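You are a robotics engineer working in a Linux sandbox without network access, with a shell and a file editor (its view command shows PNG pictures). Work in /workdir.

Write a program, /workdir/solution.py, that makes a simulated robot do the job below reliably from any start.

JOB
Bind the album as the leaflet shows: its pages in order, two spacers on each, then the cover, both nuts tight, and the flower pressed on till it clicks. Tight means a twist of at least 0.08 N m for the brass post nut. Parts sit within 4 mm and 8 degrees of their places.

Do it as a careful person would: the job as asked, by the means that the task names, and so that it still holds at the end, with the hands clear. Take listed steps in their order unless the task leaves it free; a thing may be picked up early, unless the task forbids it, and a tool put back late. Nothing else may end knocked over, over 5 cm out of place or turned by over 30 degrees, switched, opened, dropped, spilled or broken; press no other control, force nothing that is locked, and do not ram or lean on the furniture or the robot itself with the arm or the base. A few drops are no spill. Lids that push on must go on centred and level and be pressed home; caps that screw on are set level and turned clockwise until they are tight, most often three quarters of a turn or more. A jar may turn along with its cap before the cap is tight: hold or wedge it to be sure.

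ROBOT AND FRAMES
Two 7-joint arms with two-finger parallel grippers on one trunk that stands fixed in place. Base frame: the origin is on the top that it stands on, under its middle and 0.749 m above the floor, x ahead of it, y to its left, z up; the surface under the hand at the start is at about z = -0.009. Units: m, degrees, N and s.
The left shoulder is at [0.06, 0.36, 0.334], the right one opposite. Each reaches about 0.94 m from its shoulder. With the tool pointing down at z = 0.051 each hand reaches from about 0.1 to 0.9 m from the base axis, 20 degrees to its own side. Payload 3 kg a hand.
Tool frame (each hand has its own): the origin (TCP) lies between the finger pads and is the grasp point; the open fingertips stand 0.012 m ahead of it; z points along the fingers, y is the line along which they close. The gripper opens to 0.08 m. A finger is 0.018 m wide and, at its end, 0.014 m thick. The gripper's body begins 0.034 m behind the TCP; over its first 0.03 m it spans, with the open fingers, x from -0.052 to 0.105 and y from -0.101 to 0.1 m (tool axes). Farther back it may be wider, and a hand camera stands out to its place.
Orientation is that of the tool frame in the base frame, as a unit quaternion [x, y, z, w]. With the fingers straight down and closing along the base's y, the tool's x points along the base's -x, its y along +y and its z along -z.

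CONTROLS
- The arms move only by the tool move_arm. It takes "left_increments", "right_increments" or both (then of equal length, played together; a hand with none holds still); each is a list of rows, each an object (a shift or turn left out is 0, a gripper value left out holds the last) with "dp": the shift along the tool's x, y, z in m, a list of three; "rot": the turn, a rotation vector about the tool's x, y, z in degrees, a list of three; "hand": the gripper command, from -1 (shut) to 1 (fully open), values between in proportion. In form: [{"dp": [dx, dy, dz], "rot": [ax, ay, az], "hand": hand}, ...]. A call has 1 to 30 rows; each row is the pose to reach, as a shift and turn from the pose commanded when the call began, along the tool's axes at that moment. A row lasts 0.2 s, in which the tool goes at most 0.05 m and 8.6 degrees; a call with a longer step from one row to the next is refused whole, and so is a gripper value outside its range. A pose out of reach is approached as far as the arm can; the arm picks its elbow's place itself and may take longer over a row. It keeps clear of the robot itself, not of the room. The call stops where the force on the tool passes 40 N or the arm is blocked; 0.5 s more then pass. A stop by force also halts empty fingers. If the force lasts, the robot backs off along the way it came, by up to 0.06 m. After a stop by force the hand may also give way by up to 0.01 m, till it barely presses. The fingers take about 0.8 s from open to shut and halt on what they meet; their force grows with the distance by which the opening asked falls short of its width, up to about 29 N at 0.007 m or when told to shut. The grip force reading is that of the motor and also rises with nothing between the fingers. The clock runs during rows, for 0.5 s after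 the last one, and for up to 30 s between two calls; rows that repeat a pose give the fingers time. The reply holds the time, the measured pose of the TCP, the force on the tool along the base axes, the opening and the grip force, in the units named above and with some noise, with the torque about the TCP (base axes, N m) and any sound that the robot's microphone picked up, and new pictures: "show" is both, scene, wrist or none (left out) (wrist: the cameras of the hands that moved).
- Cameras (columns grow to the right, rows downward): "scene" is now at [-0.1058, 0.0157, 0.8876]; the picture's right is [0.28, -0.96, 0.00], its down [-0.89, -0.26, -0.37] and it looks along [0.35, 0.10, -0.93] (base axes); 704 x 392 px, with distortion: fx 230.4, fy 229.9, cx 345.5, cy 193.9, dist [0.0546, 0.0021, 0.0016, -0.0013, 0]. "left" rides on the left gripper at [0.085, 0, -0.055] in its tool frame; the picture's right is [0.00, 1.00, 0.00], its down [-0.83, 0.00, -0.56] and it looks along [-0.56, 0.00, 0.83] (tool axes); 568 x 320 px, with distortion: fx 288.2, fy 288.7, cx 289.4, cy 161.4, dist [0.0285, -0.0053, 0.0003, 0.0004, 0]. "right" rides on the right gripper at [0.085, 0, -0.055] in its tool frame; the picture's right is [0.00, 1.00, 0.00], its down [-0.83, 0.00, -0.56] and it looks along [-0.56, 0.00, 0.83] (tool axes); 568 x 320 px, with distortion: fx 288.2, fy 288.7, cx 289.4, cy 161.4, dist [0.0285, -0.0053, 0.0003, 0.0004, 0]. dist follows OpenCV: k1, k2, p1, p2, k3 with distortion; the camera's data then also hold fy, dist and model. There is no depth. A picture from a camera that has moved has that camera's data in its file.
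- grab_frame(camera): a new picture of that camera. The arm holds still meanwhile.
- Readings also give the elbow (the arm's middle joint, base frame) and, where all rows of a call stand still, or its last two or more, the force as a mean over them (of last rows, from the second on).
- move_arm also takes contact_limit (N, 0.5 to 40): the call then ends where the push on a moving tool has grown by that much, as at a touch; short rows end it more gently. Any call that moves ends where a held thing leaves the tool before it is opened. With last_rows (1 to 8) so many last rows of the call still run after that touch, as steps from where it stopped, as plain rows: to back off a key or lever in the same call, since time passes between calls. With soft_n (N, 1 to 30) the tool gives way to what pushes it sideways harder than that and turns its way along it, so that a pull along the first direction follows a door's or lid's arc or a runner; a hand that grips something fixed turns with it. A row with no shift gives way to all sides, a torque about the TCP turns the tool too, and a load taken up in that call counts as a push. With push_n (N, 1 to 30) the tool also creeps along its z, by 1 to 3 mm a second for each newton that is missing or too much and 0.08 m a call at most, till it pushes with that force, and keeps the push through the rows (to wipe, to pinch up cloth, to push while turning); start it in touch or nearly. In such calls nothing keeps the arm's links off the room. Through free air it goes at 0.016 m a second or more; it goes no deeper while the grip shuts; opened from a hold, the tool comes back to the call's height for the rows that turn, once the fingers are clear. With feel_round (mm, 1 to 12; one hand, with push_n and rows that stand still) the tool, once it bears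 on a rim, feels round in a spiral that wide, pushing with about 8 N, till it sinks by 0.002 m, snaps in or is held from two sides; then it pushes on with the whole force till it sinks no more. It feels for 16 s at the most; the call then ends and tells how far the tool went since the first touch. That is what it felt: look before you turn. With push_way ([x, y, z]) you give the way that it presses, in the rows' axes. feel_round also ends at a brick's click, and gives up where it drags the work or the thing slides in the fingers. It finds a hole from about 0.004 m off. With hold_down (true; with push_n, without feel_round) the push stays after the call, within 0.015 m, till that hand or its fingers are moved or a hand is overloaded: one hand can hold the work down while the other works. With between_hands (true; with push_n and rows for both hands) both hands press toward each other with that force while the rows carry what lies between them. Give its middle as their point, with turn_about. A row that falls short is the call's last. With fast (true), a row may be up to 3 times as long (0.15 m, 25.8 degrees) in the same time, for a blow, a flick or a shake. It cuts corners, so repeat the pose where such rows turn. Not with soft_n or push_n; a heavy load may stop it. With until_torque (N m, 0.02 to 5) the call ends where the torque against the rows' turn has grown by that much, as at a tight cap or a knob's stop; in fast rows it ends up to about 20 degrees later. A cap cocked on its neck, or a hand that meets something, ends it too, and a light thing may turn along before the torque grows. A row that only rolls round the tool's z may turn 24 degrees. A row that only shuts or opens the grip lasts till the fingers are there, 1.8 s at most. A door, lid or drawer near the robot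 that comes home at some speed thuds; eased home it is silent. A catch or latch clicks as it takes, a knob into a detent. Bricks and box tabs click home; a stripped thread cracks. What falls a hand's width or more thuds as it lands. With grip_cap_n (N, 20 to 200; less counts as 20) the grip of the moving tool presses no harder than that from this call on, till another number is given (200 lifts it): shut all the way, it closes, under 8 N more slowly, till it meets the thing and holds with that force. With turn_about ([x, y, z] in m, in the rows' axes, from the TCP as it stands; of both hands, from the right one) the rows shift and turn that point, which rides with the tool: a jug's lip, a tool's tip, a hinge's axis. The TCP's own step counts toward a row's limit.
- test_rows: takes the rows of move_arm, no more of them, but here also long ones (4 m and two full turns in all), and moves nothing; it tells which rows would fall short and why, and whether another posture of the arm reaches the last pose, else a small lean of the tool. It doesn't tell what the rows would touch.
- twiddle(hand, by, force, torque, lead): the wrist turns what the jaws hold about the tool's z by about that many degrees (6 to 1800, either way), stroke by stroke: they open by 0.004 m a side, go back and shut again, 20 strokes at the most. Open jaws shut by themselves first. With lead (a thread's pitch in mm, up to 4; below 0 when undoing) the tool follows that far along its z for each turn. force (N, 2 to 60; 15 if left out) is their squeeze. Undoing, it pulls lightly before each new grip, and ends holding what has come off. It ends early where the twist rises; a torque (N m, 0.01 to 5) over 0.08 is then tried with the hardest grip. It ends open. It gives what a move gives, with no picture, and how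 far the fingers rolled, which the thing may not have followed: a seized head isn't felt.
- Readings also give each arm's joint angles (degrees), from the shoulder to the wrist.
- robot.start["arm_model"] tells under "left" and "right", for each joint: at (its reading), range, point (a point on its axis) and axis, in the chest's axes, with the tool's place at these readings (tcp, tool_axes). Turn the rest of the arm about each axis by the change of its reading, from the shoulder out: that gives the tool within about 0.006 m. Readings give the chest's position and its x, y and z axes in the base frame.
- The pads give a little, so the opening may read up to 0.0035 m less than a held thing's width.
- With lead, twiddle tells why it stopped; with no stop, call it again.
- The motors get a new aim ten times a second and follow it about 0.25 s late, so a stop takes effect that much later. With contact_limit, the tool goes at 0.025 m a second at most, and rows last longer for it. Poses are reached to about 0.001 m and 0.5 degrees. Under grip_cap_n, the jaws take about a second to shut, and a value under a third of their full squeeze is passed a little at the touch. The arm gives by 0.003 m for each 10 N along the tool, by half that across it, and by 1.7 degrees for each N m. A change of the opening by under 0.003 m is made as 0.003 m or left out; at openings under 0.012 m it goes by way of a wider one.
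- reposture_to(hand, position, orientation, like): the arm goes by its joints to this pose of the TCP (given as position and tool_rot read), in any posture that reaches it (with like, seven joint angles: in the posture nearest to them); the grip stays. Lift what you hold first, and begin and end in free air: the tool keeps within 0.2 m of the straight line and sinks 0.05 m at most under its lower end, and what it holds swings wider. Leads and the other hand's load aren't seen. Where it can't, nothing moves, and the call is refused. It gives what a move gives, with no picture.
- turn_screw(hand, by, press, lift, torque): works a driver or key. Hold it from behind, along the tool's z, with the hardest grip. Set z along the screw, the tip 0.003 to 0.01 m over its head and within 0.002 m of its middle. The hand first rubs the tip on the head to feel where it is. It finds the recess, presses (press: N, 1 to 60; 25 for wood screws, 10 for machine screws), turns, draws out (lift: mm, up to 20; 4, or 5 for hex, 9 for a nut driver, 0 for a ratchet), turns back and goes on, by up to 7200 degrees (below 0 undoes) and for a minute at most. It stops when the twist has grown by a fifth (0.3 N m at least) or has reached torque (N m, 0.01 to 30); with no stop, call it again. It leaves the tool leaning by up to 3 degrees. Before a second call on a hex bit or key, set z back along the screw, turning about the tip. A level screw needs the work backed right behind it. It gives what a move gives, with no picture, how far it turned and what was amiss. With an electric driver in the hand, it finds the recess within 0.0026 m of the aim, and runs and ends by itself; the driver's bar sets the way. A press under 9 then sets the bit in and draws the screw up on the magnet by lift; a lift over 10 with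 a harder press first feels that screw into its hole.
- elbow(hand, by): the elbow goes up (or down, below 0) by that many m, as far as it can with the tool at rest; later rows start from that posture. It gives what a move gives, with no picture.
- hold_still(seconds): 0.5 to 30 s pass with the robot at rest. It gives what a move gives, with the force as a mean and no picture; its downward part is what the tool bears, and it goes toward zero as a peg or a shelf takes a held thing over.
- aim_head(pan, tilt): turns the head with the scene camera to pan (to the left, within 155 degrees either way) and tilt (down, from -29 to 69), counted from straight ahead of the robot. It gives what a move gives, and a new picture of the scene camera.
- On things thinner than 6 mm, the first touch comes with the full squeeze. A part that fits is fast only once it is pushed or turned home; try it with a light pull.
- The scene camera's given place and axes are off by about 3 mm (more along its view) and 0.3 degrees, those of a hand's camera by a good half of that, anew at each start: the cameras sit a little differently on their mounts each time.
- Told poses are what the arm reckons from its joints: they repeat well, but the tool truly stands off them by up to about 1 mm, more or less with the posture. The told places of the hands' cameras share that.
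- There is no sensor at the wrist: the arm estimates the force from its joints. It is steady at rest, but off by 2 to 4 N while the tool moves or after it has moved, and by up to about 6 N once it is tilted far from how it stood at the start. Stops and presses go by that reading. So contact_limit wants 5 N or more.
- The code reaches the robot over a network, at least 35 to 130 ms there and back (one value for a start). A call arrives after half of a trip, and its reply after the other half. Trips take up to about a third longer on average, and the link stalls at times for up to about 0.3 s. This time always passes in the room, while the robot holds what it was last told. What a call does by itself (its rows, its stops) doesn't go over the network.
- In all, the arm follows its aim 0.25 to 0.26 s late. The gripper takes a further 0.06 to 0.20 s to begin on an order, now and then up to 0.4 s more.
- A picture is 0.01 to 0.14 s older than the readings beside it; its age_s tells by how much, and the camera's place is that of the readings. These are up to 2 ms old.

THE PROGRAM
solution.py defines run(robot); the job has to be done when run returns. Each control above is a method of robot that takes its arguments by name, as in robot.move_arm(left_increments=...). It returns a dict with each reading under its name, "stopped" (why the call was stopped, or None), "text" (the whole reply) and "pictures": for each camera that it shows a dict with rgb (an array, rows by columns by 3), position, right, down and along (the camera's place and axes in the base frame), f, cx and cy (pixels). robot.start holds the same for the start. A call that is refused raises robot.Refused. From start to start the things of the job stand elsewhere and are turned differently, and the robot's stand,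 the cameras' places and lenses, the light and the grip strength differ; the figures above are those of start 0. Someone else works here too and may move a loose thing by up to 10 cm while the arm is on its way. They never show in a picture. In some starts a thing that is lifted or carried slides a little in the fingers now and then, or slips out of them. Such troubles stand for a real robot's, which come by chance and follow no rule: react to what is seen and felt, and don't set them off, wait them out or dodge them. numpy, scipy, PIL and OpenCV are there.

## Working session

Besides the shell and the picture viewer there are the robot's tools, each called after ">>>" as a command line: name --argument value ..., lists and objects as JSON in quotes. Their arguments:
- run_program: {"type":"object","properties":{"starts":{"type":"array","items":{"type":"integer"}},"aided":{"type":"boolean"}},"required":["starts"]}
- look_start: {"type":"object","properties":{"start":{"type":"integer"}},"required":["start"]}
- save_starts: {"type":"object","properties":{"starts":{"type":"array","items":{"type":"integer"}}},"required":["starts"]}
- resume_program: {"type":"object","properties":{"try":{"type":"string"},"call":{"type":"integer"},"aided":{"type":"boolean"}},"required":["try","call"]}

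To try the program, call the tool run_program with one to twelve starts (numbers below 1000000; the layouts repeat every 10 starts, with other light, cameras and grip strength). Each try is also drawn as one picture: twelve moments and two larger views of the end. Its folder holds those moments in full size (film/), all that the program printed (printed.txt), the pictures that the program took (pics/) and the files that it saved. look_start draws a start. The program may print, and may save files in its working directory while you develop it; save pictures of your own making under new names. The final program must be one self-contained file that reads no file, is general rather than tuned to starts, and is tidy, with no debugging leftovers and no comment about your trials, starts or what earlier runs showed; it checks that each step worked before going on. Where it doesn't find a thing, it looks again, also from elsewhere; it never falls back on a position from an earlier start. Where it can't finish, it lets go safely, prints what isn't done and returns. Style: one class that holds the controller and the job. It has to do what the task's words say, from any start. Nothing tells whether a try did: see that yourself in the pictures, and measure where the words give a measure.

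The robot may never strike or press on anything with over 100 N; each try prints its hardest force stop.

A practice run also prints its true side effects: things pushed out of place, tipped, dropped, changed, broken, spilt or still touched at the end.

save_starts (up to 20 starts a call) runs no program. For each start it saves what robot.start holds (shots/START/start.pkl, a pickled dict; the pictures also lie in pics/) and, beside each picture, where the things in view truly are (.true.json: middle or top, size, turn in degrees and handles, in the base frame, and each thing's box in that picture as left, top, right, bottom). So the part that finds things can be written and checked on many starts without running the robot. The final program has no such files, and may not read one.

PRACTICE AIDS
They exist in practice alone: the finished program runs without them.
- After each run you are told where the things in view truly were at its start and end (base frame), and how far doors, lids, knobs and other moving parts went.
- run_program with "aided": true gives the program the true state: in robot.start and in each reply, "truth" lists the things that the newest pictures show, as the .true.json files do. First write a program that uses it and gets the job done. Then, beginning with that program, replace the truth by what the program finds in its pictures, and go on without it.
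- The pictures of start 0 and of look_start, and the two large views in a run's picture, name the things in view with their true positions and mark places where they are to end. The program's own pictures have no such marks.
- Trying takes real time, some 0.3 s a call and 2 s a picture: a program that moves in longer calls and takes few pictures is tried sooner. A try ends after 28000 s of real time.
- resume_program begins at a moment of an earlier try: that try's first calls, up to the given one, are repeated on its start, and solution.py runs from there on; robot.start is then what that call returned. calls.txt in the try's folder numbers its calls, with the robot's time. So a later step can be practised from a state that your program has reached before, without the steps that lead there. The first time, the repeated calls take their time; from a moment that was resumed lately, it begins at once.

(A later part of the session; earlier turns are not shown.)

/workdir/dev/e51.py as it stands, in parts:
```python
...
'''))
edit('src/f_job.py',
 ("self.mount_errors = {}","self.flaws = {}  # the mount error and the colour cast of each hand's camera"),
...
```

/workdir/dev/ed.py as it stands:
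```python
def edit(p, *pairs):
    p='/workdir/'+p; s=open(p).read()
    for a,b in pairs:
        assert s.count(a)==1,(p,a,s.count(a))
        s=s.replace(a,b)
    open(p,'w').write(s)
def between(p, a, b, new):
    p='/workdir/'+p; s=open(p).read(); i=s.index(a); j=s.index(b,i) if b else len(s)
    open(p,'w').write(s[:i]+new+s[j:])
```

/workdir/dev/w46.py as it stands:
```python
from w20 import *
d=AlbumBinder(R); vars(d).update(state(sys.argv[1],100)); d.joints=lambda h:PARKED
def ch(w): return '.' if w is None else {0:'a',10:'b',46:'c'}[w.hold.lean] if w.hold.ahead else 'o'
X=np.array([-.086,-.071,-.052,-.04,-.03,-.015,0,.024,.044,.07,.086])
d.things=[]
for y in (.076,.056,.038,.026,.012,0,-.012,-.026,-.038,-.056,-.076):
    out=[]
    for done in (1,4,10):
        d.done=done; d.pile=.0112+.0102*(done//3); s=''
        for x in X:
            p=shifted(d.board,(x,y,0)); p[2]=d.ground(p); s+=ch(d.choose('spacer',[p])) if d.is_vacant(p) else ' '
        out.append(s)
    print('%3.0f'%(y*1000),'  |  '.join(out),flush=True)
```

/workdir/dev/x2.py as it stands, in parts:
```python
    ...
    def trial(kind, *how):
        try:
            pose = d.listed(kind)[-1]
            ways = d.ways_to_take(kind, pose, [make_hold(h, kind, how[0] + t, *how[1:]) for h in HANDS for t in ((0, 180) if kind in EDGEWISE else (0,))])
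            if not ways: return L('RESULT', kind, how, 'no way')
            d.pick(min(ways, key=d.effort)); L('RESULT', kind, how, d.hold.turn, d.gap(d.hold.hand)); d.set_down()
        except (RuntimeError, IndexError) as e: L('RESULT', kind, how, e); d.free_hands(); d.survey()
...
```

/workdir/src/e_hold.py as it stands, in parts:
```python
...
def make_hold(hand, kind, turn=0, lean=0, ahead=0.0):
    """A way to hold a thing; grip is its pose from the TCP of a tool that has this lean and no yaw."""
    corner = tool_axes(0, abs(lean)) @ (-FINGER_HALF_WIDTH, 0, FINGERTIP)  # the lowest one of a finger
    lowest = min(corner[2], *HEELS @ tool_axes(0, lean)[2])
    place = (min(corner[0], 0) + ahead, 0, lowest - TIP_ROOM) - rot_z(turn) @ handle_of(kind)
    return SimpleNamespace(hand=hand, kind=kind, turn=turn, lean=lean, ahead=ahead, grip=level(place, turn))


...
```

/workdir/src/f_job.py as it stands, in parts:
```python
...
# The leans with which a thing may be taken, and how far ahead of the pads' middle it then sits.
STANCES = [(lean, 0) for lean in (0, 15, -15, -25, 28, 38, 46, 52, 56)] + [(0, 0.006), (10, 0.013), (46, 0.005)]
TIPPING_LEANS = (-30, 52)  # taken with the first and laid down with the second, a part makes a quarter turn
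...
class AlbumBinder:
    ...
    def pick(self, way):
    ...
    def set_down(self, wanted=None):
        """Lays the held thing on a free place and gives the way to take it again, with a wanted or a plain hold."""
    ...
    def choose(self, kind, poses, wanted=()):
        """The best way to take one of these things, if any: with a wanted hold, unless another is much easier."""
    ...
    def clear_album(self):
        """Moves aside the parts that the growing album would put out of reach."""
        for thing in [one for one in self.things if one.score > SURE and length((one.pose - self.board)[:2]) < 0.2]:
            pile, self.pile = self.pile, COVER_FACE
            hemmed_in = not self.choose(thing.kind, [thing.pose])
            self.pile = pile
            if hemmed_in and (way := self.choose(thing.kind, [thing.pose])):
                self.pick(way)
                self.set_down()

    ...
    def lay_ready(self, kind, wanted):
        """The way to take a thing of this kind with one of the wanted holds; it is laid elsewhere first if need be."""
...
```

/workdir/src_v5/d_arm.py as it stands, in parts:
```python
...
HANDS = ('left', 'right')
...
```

>>> run_program --starts '[86,68,65]' --aided true

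```text
start 86: the program ran to its end; ended at 907 s after 496 calls; force stops 0; side effects: none; picture: runs/027_start86/film.png
truly, at the start (base frame, m): pink album page middle [0.414, 0.601, 0.003], turned -153.0 degrees; brown spacer middle [0.384, 0.331, 0.002], turned -46.0 degrees; brown spacer middle [0.137, 0.28, 0.002], turned -66.0 degrees; brown spacer middle [0.295, 0.293, 0.002], turned -97.0 degrees; brown spacer middle [0.344, 0.124, 0.002], turned -153.0 degrees; green album page middle [0.421, -0.052, 0.003], turned 177.0 degrees; brown spacer middle [0.345, 0.296, 0.002], turned 135.0 degrees; brown spacer middle [0.303, 0.527, 0.002], turned -56.0 degrees; blue album page middle [0.277, 0.776, 0.003], turned -113.0 degrees; brown spacer middle [0.299, 0.093, 0.002], turned -163.0 degrees; brown spacer middle [0.447, 0.43, 0.002], turned 45.0 degrees; brown spacer middle [0.231, 0.323, 0.002], turned -29.0 degrees; brown spacer middle [0.262, 0.199, 0.002], turned 20.0 degrees; teal front cover middle [0.429, 0.228, 0.003], turned -87.0 degrees; brass post nut middle [0.162, 0.004, 0.003], turned 67.0 degrees; brass post nut middle [0.561, 0.127, 0.003], turned 37.0 degrees
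truly, at the end (base frame, m): pink album page middle [0.414, 0.601, 0.003], turned -153.0 degrees; brown spacer middle [0.264, 0.144, 0.002], turned -168.0 degrees; brown spacer middle [0.137, 0.28, 0.002], turned -66.0 degrees; yellow album page middle [0.194, 0.456, 0.003], turned -107.0 degrees; brown spacer middle [0.295, 0.293, 0.002], turned -97.0 degrees; brown spacer middle [0.344, 0.124, 0.002], turned -153.0 degrees; green album page middle [0.421, -0.052, 0.003], turned 177.0 degrees; brown spacer middle [0.345, 0.296, 0.002], turned 135.0 degrees; brown spacer middle [0.303, 0.527, 0.002], turned -56.0 degrees; blue album page middle [0.277, 0.776, 0.003], turned -113.0 degrees; brown spacer middle [0.299, 0.093, 0.002], turned -163.0 degrees; brown spacer middle [0.385, 0.722, 0.002], turned -103.0 degrees; orange album page middle [0.207, 0.606, 0.003], turned 3.0 degrees; brown spacer middle [0.231, 0.323, 0.002], turned -29.0 degrees; brown spacer middle [0.262, 0.199, 0.002], turned 20.0 degrees; teal front cover middle [0.429, 0.228, 0.003], turned -87.0 degrees

start 68: the program ran to its end; ended at 772 s after 425 calls; force stops 0; side effects: none; picture: runs/027_start68/film.png
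truly, at the start (base frame, m): pink album page middle [0.482, 0.176, -0.001], turned 55.0 degrees; brown spacer middle [0.206, -0.283, -0.002], turned -86.0 degrees; brown spacer middle [0.32, -0.032, -0.002], turned 70.0 degrees; yellow album page middle [0.072, -0.156, -0.001], turned 3.0 degrees; brown spacer middle [0.454, -0.084, -0.002], turned -22.0 degrees; brown spacer middle [0.482, -0.16, -0.002], turned -119.0 degrees; green album page middle [0.383, -0.48, -0.001], turned 155.0 degrees; brown spacer middle [0.211, -0.241, -0.002], turned -176.0 degrees; blue album page middle [0.259, 0.082, -0.001], turned 1.0 degrees; brown spacer middle [0.242, -0.38, -0.002], turned 147.0 degrees; orange album page middle [0.279, 0.288, -0.001], turned 153.0 degrees; brown spacer middle [0.23, -0.199, -0.002], turned -166.0 degrees; brown spacer middle [0.49, -0.209, -0.002], turned 86.0 degrees; teal front cover middle [0.36, -0.328, 0.0], turned -9.0 degrees; brass post nut middle [0.273, -0.556, 0.0], turned -175.0 degrees; white flower middle [0.393, -0.624, -0.001], turned -59.0 degrees
truly, at the end (base frame, m): pink album page middle [0.482, 0.176, -0.001], turned 55.0 degrees; brown spacer middle [0.206, -0.283, -0.002], turned -86.0 degrees; brown spacer middle [0.425, 0.026, -0.002], turned -163.0 degrees; yellow album page middle [0.072, -0.156, -0.001], turned 3.0 degrees; brown spacer middle [0.454, -0.084, -0.002], turned -22.0 degrees; brown spacer middle [0.482, -0.16, -0.002], turned -119.0 degrees; green album page middle [0.383, -0.48, -0.001], turned 155.0 degrees; brown spacer middle [0.325, -0.632, -0.002], turned 114.0 degrees; brown spacer middle [0.211, -0.241, -0.002], turned -176.0 degrees; blue album page middle [0.259, 0.082, -0.001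], turned 1.0 degrees; brown spacer middle [0.242, -0.38, -0.002], turned 147.0 degrees; orange album page middle [0.279, 0.288, -0.001], turned 153.0 degrees; brown spacer middle [0.23, -0.199, -0.002], turned -166.0 degrees; brown spacer middle [0.49, -0.209, -0.002], turned 86.0 degrees; teal front cover middle [0.36, -0.328, 0.0], turned -9.0 degrees; brass post nut middle [0.523, -0.538, 0.0], turned 34.0 degrees

start 65: the program ran to its end; ended at 1106 s after 581 calls; force stops 0; side effects: none; picture: runs/027_start65/film.png
truly, at the start (base frame, m): pink album page middle [0.451, 0.35, 0.004], turned 75.0 degrees; brown spacer middle [0.127, -0.195, 0.003], turned -159.0 degrees; yellow album page middle [0.284, 0.134, 0.004], turned -85.0 degrees; brown spacer middle [0.1, -0.035, 0.003], turned 95.0 degrees; brown spacer middle [0.318, -0.302, 0.003], turned 142.0 degrees; green album page middle [0.434, -0.38, 0.004], turned 105.0 degrees; brown spacer middle [0.325, -0.409, 0.003], turned 6.0 degrees; blue album page middle [0.261, 0.414, 0.004], turned 33.0 degrees; brown spacer middle [0.178, -0.206, 0.003], turned 160.0 degrees; brown spacer middle [0.211, -0.109, 0.003], turned 148.0 degrees; orange album page middle [0.419, 0.132, 0.004], turned -92.0 degrees; brown spacer middle [0.299, -0.174, 0.003], turned -77.0 degrees; teal front cover middle [0.203, -0.01, 0.004], turned 1.0 degrees; brass post nut middle [0.373, -0.277, 0.004], turned 84.0 degrees; white flower middle [0.391, -0.23, 0.003], turned -155.0 degrees; album leaflet middle [0.599, -0.077, 0.131], turned -91.0 degrees
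truly, at the end (base frame, m): pink album page middle [0.451, 0.35, 0.004], turned 75.0 degrees; brown spacer middle [0.127, -0.195, 0.003], turned -159.0 degrees; yellow album page middle [0.284, 0.134, 0.004], turned -85.0 degrees; brown spacer middle [0.1, -0.035, 0.003], turned 95.0 degrees; brown spacer middle [0.318, -0.302, 0.003], turned 142.0 degrees; green album page middle [0.434, -0.38, 0.004], turned 105.0 degrees; brown spacer middle [0.168, -0.405, 0.003], turned -37.0 degrees; brown spacer middle [0.325, -0.409, 0.003], turned 6.0 degrees; blue album page middle [0.261, 0.414, 0.004], turned 33.0 degrees; brown spacer middle [0.178, -0.206, 0.003], turned 160.0 degrees; brown spacer middle [0.211, -0.109, 0.003], turned 148.0 degrees; orange album page middle [0.419, 0.132, 0.004], turned -92.0 degrees; brown spacer middle [0.435, -0.202, 0.003], turned -30.0 degrees; brown spacer middle [0.166, -0.129, 0.003], turned 170.0 degrees; teal front cover middle [0.203, -0.01, 0.004], turned 1.0 degrees; brass post nut middle [0.154, 0.132, 0.004], turned -46.0 degrees
```

```bash
cd /workdir; for s in 86 68 65; do echo == $s; grep -h "RESULT\|PRINT\|Traceback" runs/027_start$s/log.txt | cut -c8-120; done; W=130 ./lg 027_86 39 52 | grep -A9 FEEL_TABLE
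```

```text
== 86
spacer (0, 0, 0.006) 0 0.015
spacer (0, 10, 0.013) the fingers did not get the spacer
spacer (0, 46, 0.005) 0 0.0146
spacer (0, 0) the spacer slipped out of the fingers
edgewise spacer (90, 0) 270 0.0079
edgewise spacer (60, 28) 90 0.0079
edgewise spacer (120, 52) no way
edgewise spacer (30, 0) 180.0 0.0164
edgewise spacer (150, 38) 180.0 0.0165
edgewise spacer (0, 0) 180.0 0.015
edgewise nut (90, 0) 90 0.011
edgewise nut (120, 52) no way
edgewise nut (150, 38) 180.0 0.023
== 68
spacer (0, 0, 0.006) no way
spacer (0, 10, 0.013) no way
spacer (0, 46, 0.005) 0 0.0143
spacer (0, 46, 0.005) the spacer slipped out of the fingers
spacer (0, 0) no way
edgewise spacer (90, 0) 180.0 0.015
edgewise spacer (60, 28) 180.0 0.0147
edgewise spacer (120, 52) 180.0 0.0145
edgewise spacer (30, 0) 180.0 0.0145
edgewise spacer (150, 38) 180.0 0.0145
edgewise spacer (0, 0) 180.0 0.0145
edgewise nut (90, 0) 90 0.011
edgewise nut (120, 52) 270 0.0106
edgewise nut (150, 38) 360.0 0.0225
== 65
spacer (0, 0, 0.006) 0 0.0148
spacer (0, 10, 0.013) the fingers did not get the spacer
spacer (0, 46, 0.005) 0 0.0143
spacer (0, 0) 0 0.0147
edgewise spacer (90, 0) the edgewise spacer is no longer where it was
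edgewise spacer (60, 28) list index out of range
edgewise spacer (120, 52) list index out of range
edgewise spacer (30, 0) list index out of range
edgewise spacer (150, 38) list index out of range
edgewise spacer (0, 0) list index out of range
edgewise nut (90, 0) no way
edgewise nut (120, 52) 270 0.0106
edgewise nut (150, 38) 180.0 0.0223
```

```bash
cd /workdir; grep -A9 FEEL_TABLE runs/027_start86/log.txt | cut -c1-170; for s in 86 68 65; do echo == $s; grep -h "^SURVEY cpu\|^TIP_OVER\|thing edge\|thing upt\|left the" runs/027_start$s/log.txt | cut -c1-110; done; grep -B12 "RESULT spacer (0, 10" runs/027_start86/log.txt | cut -c1-170 | tail -8
```

```text
FEEL_TABLE [call 37 t 62.6 cpu 41]
  #38 reposture_to right {} t 89.1 [ 483.3 -205.4  339.4] F [-1.1, 2.0, -1.5] T 0.02 gap 0.08 q [ 19 -17   1 136   0  61   1]  
  #39 reposture_to right {} t 91.0 [249.3 -14.5 117.3] F [-1.4, 3.5, -0.7] T 0.11 gap 0.08 q [ 54   1   8 157   0  22   1]  
  #40 move_arm right {'n': 1, 'hand': -0.4} t 92.2 [249.5 -14.5 117.4] F [-1.7, 4.0, -0.6] T 0.14 gap 0.0258 q [ 53   0   8 157   0  22   1]  
  #41 move_arm right {'n': 4, 'dp': [-0.2, -0.6, 93.9], 'rot': [0.1, 0.1, 0.1]} t 93.7 [250.5 -15.2  22.6] F [-0.8, 1.4, 1.0] T 0.29 gap 0.0258 q [ 60  20   1 154  -2   6
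  #42 move_arm right {'contact_limit': 7, 'n': 23, 'dp': [-0.4, 0.8, 22.1], 'rot': [0.1, 0.1, 0.0]} t 97.8 [250.4 -14.1  10.3] F [-0.3, 2.5, -0.2] T 0.21 gap 0.0258 q [ 6
  #43 move_arm right {'n': 1, 'dp': [0.5, 0.2, -9.1], 'rot': [0.1, 0.1, 0.0]} t 98.6 [249.6 -14.1  18.7] F [0.2, 2.3, -1.7] T 0.01 gap 0.0258 q [ 61  21   0 154  -2   6  
  #44 move_arm right {'contact_limit': 7, 'n': 23, 'dp': [-0.1, -0.4, 22.3], 'rot': [-0.2, -0.4, 0.1]} t 101.8 [250.3 -14.4  10.1] F [-0.5, 0.6, -1.5] T 0.18 gap 0.0258 q
  #45 move_arm right {'n': 6, 'dp': [0.0, 0.0, -102.7], 'rot': [0.0, 0.0, 0.0]} t 103.6 [249.7 -14.1 113.3] F [-1.4, 1.1, 0.4] T 0.05 gap 0.0258 q [ 58   1   3 157   0  2
PICK left spacer turn 0 lean -15 [445.34 431.22  -2.2    0.     0.     0.  ] cost 4.43 [call 45 t 103.6 cpu 43]
== 86
SURVEY cpu 40.1 table 0.0020179547762317353 board [364.92 435.57   2.02 -91.62   0.     0.  ] {'left': array([
SURVEY cpu 46.6 table -0.002720481321391507 board [364.92 435.57  -2.72 -91.62   0.     0.  ] {'left': array([
  #151 move_arm left {'n': 6, 'dp': [-0.2, 0.1, -101.7], 'rot': [0.0, 0.0, 0.0]} t 295.2 [400.  735.5 112.1] F
SURVEY cpu 47.8 table -0.002720481321391507 board [364.92 435.57  -2.72 -91.62   0.     0.  ] {'left': array([
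    thing edgewise spacer [380.4  702.03  -2.72  66.24   0.     0.  ] 0.98
SURVEY cpu 63.1 table -0.00235 board [364.92 435.57  -2.35 -91.62   0.     0.  ] {'left': array([-1.395, -0.51
    thing edgewise spacer [249.18 137.2   -2.35 151.25   0.     0.  ] 0.98
    thing edgewise spacer [380.73 702.53  -2.35  64.43   0.     0.  ] 0.98
    thing edgewise nut [501.13  62.92  -2.35  92.37   0.     0.  ] 0.98
TIP_OVER edgewise spacer [call 376 t 650.7 cpu 225]
SURVEY cpu 58.0 table -0.0024000000000000015 board [364.92 435.57  -2.4  -91.62   0.     0.  ] {'left': array(
    thing edgewise spacer [249.09 137.14  -2.4  151.84   0.     0.  ] 0.98
    thing edgewise nut [501.01  62.64  -2.4   85.46   0.     0.  ] 0.98
TIP_OVER edgewise spacer [call 422 t 743.6 cpu 287]
SURVEY cpu 46.0 table -0.00235 board [364.92 435.57  -2.35 -91.62   0.     0.  ] {'left': array([-1.109, -0.54
    thing edgewise nut [501.07  62.92  -2.35  90.68   0.     0.  ] 0.97
TIP_OVER edgewise nut [call 478 t 847.1 cpu 335]
== 68
SURVEY cpu 45.1 table -0.004963472913898034 board [ 343.34 -151.3    -4.96  -88.25    0.      0.  ] {'left': a
  #57 move_arm right {'n': 4, 'dp': [0.2, -0.8, 99.5], 'rot': [0.3, -0.1, -0.1]} t 138.8 [ 321.1 -613.1   54.7
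SURVEY cpu 39.1 table -0.006199999999999999 board [ 343.34 -151.3    -6.2   -88.25    0.      0.  ] {'left': a
SURVEY cpu 50.1 table -0.006096152422706629 board [ 343.34 -151.3    -6.1   -88.25    0.      0.  ] {'left': a
    thing edgewise nut [ 350.26 -577.65   -6.1   -59.34    0.      0.  ] 0.98
TIP_OVER edgewise nut [call 315 t 560.2 cpu 165]
SURVEY cpu 54.8 table -0.006099999999999998 board [ 343.34 -151.3    -6.1   -88.25    0.      0.  ] {'left': a
    thing upturned nut [ 480.17 -587.95   -6.1     0.      0.      0.  ] 0.98
TIP_OVER upturned nut [call 361 t 649.0 cpu 222]
TIP_OVER edgewise nut [call 379 t 713.3 cpu 224]
SURVEY cpu 39.3 table -0.006099999999999998 board [ 343.34 -151.3    -6.1   -88.25    0.      0.  ] {'left': a
== 65
SURVEY cpu 47.7 table 0.0003423161532754369 board [346.34 -44.95   0.34 -90.05   0.     0.  ] {'left': array([
SURVEY cpu 68.5 table -0.0012999999999999971 board [346.34 -44.95  -1.3  -90.05   0.     0.  ] {'left': array(
SURVEY cpu 43.7 table -0.0012902633175744334 board [346.34 -44.95  -1.29 -90.05   0.     0.  ] {'left': array(
SURVEY cpu 45.6 table -0.0012902633175744334 board [346.34 -44.95  -1.29 -90.05   0.     0.  ] {'left': array(
SURVEY cpu 43.7 table -0.0012902633175744334 board [346.34 -44.95  -1.29 -90.05   0.     0.  ] {'left': array(
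SURVEY cpu 46.3 table -0.0012902633175744334 board [346.34 -44.95  -1.29 -90.05   0.     0.  ] {'left': array(
SURVEY cpu 45.8 table -0.0012902633175744334 board [346.34 -44.95  -1.29 -90.05   0.     0.  ] {'left': array(
SURVEY cpu 43.9 table -0.0012902633175744334 board [346.34 -44.95  -1.29 -90.05   0.     0.  ] {'left': array(
SURVEY cpu 55.1 table -0.00128052663514887 board [346.34 -44.95  -1.28 -90.05   0.     0.  ] {'left': array([0
    thing edgewise nut [171.76 104.06  -1.28 120.12   0.     0.  ] 0.98
TIP_OVER edgewise nut [call 439 t 840.1 cpu 468]
SURVEY cpu 52.3 table -0.001240263317574434 board [346.34 -44.95  -1.24 -90.05   0.     0.  ] {'left': array([
    thing upturned nut [159.64 116.75  -1.24   0.     0.     0.  ] 0.98
TIP_OVER upturned nut [call 488 t 939.1 cpu 524]
TIP_OVER edgewise nut [call 532 t 1036.7 cpu 531]
SURVEY cpu 43.5 table -0.0012999999999999967 board [346.34 -44.95  -1.3  -90.05   0.     0.  ] {'left': array(
  #87 move_arm left {'contact_limit': 9, 'n': 7, 'dp': [-5.1, -0.4, 26.4], 'rot': [0.0, -0.3, 0.3]} t 178.3 [360.3 696.1  15.3] F [-1.1, -0.7, 1.1] T 0.01 gap 0.026 q [ -
  #88 move_arm left {'contact_limit': 7, 'n': 11, 'dp': [-2.2, 0.4, 10.7], 'rot': [-0.2, -0.0, -0.1]} t 180.6 [360.4 695.9  11. ] F [-1.0, -0.2, 0.9] T 0.06 gap 0.026 q [
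  #89 move_arm left {'n': 1, 'dp': [-0.0, 0.1, -1.1], 'rot': [-0.1, 0.0, -0.1]} t 181.4 [360.5 695.8  12.2] F [-0.8, -0.1, 0.6] T -0.01 gap 0.026 q [ -50   27    0  149  
  #90 move_arm left {'n': 1, 'hand': -1.0} t 182.6 [360.4 695.3  12. ] F [-0.5, 0.0, 0.4] T -0.06 gap 0.0 q [ -51   27    1  148   -6   -5 -179]  
  #91 move_arm left {'n': 1, 'hand': -0.4} t 184.2 [360.4 695.3  11.9] F [-0.6, 0.1, 0.3] T -0.05 gap 0.026 q [ -51   27    1  148   -6   -5 -179]  
  #92 move_arm left {'n': 4, 'dp': [5.1, 0.1, -29.6], 'rot': [0.0, 0.0, 0.0]} t 185.8 [360.3 695.5  41.6] F [-0.5, -0.8, 0.5] T 0.01 gap 0.026 q [ -52   21    2  150   -7
  #93 move_arm left {'n': 4, 'dp': [-0.0, 0.2, -71.7], 'rot': [0.0, 0.0, 0.0]} t 187.2 [351.  686.7 112.6] F [-0.6, -0.7, 0.4] T -0.02 gap 0.026 q [ -60    6   11  156   
RESULT spacer (0, 10, 0.013) the fingers did not get the spacer
```

```bash
cd /workdir/dev; python3 - <<'E'
from ed import *
edit('src/f_job.py',("[(0, 0.006), (10, 0.013), (46, 0.005)]","[(0, 0.006), (0, -0.006), (8, 0.004), (15, -0.008), (-15, 0.008), (30, -0.008)]"))
edit('dev/w46.py',("{0:'a',10:'b',46:'c'}[w.hold.lean]","'abcdef'[STANCES.index((w.hold.lean,w.hold.ahead))-9]"))
E
export OMP_NUM_THREADS=1; timeout 560 python3 w46.py 026_68 > /tmp/a1 & timeout 560 python3 w46.py 026_65 > /tmp/a2; wait; paste /tmp/a1 /tmp/a2
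```

```text
 76 ofdddabbboo  |  ofdddabbbbo  |  ofddddddddo	 76 oddddbbbboo  |  oddddbbbbbo  |  odddddddddo
 56 ooooooooooo  |  ooddoooodoo  |  oodddbbbdoo	 56 ooooooooooo  |  ooddoooodoo  |  oodddbbbdoo
 38 oo...ooo.oo  |  ooooooooooo  |  odooooooodo	 38 oo...ooo.oo  |  ooooooooooo  |  odooooooodo
 26 oo ..ooo.oo  |  oo oooooooo  |  o. oooooo.o	 26 oo ...oo.oo  |  oo oooooooo  |  o. oooooo.o
 12 oo.oooooooo  |  ooooooooooo  |  o.ooooooo.o	 12 oo.oooooooo  |  ooooooooooo  |  o.ooooooo.o
  0 oo.doooo oo  |  oooooooo oo  |  o.oooooo .o	  0 oo.doooo oa  |  oooooooo oa  |  o.oooooo .d
-12 oo.oooooooo  |  ooooooooooo  |  o.ooooooo.o	-12 oo.dooooooa  |  ooooooooooa  |  o.ooooooo.d
-26 oo ...oo.oo  |  oo oooooooo  |  o. oooooo.o	-26 oo ..ooo.oo  |  oo oooooooo  |  o. oooooo.o
-38 oo...ooo.oo  |  ooooooooooo  |  oeooooooodo	-38 oo...ooo.ob  |  oooooooooob  |  odooooooodo
-56 ooooooooooo  |  ooddooooooo  |  oodddaaa.oo	-56 ooooooooooo  |  ooodoooodoo  |  oodddaaadoo
-76 oeeeeaaaaoo  |  oeeeeaaaaao  |  oeeeeddeaao	-76 oedeeaaaboo  |  oedeeaaaaao  |  oedeedddddo
```

```bash
cd /workdir/dev; python3 - <<'E'
from ed import *
edit('src/f_job.py',("[(0, 0.006), (0, -0.006), (8, 0.004), (15, -0.008), (-15, 0.008), (30, -0.008)]","[(10, -0.007), (-10, 0.007)]"))
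E
export OMP_NUM_THREADS=1; timeout 560 python3 w46.py 026_68 > /tmp/a1 & timeout 560 python3 w46.py 026_65 > /tmp/a2; wait; paste /tmp/a1 /tmp/a2
python3 - <<'E'
from ed import *
between('dev/x2.py',"    for how in ((0, 0, .006)",None,"""    d.pick(d.lay_ready('spacer', [make_hold(h, 'spacer') for h in HANDS])); d.set_down()
    for how in ((0, 10, -.007), (0, -10, .007), (0, 15, -.008), (0, -15, .008)) * 2: trial('spacer', *how)
""")
E
cd ..; ./mk.sh dev dev/x2.py
```

```text
 76 oa.aaaaaaoo  |  oa.aaaaaaao  |  oa.aaaaaaao	 76 oa.aaaaaaoo  |  oa.aaaaaaao  |  oa.aaaaaaao
 56 ooooooooooo  |  ooaaooooaoo  |  ooaaaaaaaoo	 56 ooooooooooo  |  ooaaooooaoo  |  ooaaaaaaaoo
 38 oo...ooo.oo  |  ooooooooooo  |  oaoooooooao	 38 oo...ooo.oo  |  ooooooooooo  |  oaoooooooao
 26 oo ..ooo.oo  |  oo oooooooo  |  o. oooooo.o	 26 oo ...oo.oo  |  oo oooooooo  |  o. oooooo.o
 12 oo.oooooooo  |  ooooooooooo  |  o.ooooooo.o	 12 oo.oooooooo  |  ooooooooooo  |  o.ooooooo.o
  0 oo.aoooo oo  |  oooooooo oo  |  o.oooooo .o	  0 oo.aoooo oa  |  oooooooo oa  |  o.oooooo .a
-12 oo.oooooooo  |  ooooooooooo  |  o.ooooooo.o	-12 oo..ooooooa  |  ooooooooooa  |  o.ooooooo.a
-26 oo ...oo.oo  |  oo oooooooo  |  o. oooooo.o	-26 oo ..ooo.oo  |  oo oooooooo  |  o. oooooo.o
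-38 oo...ooo.oo  |  ooooooooooo  |  oaoooooooao	-38 oo...ooo.oo  |  ooooooooooo  |  oaoooooooao
-56 ooooooooooo  |  ooaaooooooo  |  ooaaaabbaoo	-56 ooooooooooo  |  oooaooooaoo  |  ooaaaaabaoo
-76 obbbbbabboo  |  obbbbbabbao  |  obbbbaaabao	-76 obbbbbaaboo  |  obbbbbaabbo  |  obbbbaaaaao
1644 solution.py
```

>>> run_program --starts '[69]' --aided true

```text
start 69: the program ran to its end; ended at 365 s after 217 calls; force stops 0; side effects: none; picture: runs/028_start69/film.png
truly, at the start (base frame, m): pink album page middle [0.487, 0.185, -0.003], turned -21.0 degrees; yellow album page middle [0.13, -0.061, -0.003], turned 1.0 degrees; green album page middle [0.549, -0.513, -0.003], turned 72.0 degrees; brown spacer middle [0.363, -0.519, -0.004], turned 175.0 degrees; blue album page middle [0.199, 0.121, -0.003], turned -169.0 degrees; orange album page middle [0.368, 0.017, -0.003], turned 73.0 degrees; brown spacer middle [0.414, -0.155, -0.004], turned 172.0 degrees; teal front cover middle [0.392, -0.357, -0.002], turned -88.0 degrees; brass post nut middle [0.276, -0.351, -0.002], turned 29.0 degrees; brass post nut middle [0.505, -0.379, -0.002], turned -111.0 degrees; album leaflet middle [0.567, -0.116, 0.125], turned -89.0 degrees; teal back board middle [0.323, -0.176, 0.029], turned -86.0 degrees; brass corner cap middle [0.384, -0.731, -0.002], turned -86.0 degrees; brass corner cap middle [0.439, -0.727, -0.002], turned -86.0 degrees; brass corner cap middle [0.329, -0.735, -0.002], turned -86.0 degrees
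truly, at the end (base frame, m): yellow album page middle [0.13, -0.061, -0.003], turned 1.0 degrees; brown spacer middle [0.178, -0.228, -0.004], turned 123.0 degrees; brown spacer middle [0.231, -0.298, -0.004], turned 153.0 degrees; green album page middle [0.549, -0.513, -0.003], turned 72.0 degrees; blue album page middle [0.199, 0.121, -0.003], turned -169.0 degrees; orange album page middle [0.368, 0.017, -0.003], turned 73.0 degrees; brown spacer middle [0.175, -0.15, -0.004], turned -106.0 degrees; teal front cover middle [0.392, -0.357, -0.002], turned -88.0 degrees; brass post nut middle [0.276, -0.351, -0.002], turned 29.0 degrees; brass post nut middle [0.505, -0.379, -0.002], turned -111.0 degrees; teal back board middle [0.323, -0.176, 0.029], turned -86.0 degrees; brass corner cap middle [0.274, -0.738, -0.002], turned -86.0 degrees; album leaflet middle [0.567, -0.116, 0.125], turned -89.0 degrees; brass corner cap middle [0.329, -0.735, -0.002], turned -86.0 degrees; brass corner cap middle [0.384, -0.731, -0.002], turned -86.0 degrees; brass corner cap middle [0.439, -0.727, -0.002], turned -86.0 degrees
```

```bash
cd /workdir; grep -h "RESULT\|PRINT\|Traceback" runs/028_start69/log.txt | cut -c8-120
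```

```text
spacer (0, 10, -0.007) 0 0.0148
spacer (0, -10, 0.007) 0 0.0144
spacer (0, 15, -0.008) 0 0.0142
spacer (0, -15, 0.008) 0 0.0142
spacer (0, 10, -0.007) 0 0.0148
spacer (0, -10, 0.007) 0 0.0144
spacer (0, 15, -0.008) 0 0.0142
spacer (0, -15, 0.008) 0 0.0142
```

```bash
cd /workdir/dev; python3 - <<'E'
from ed import *
edit('src/f_job.py',("""            hemmed_in = not self.choose(thing.kind, [thing.pose])
            self.pile = pile
            if hemmed_in and (way""","""            later = self.choose(thing.kind, [thing.pose])
            self.pile = pile
            if (not later or later.hold.ahead) and (way"""))
E
cd ..; ./mk.sh dev
```

```text
1628 solution.py
```

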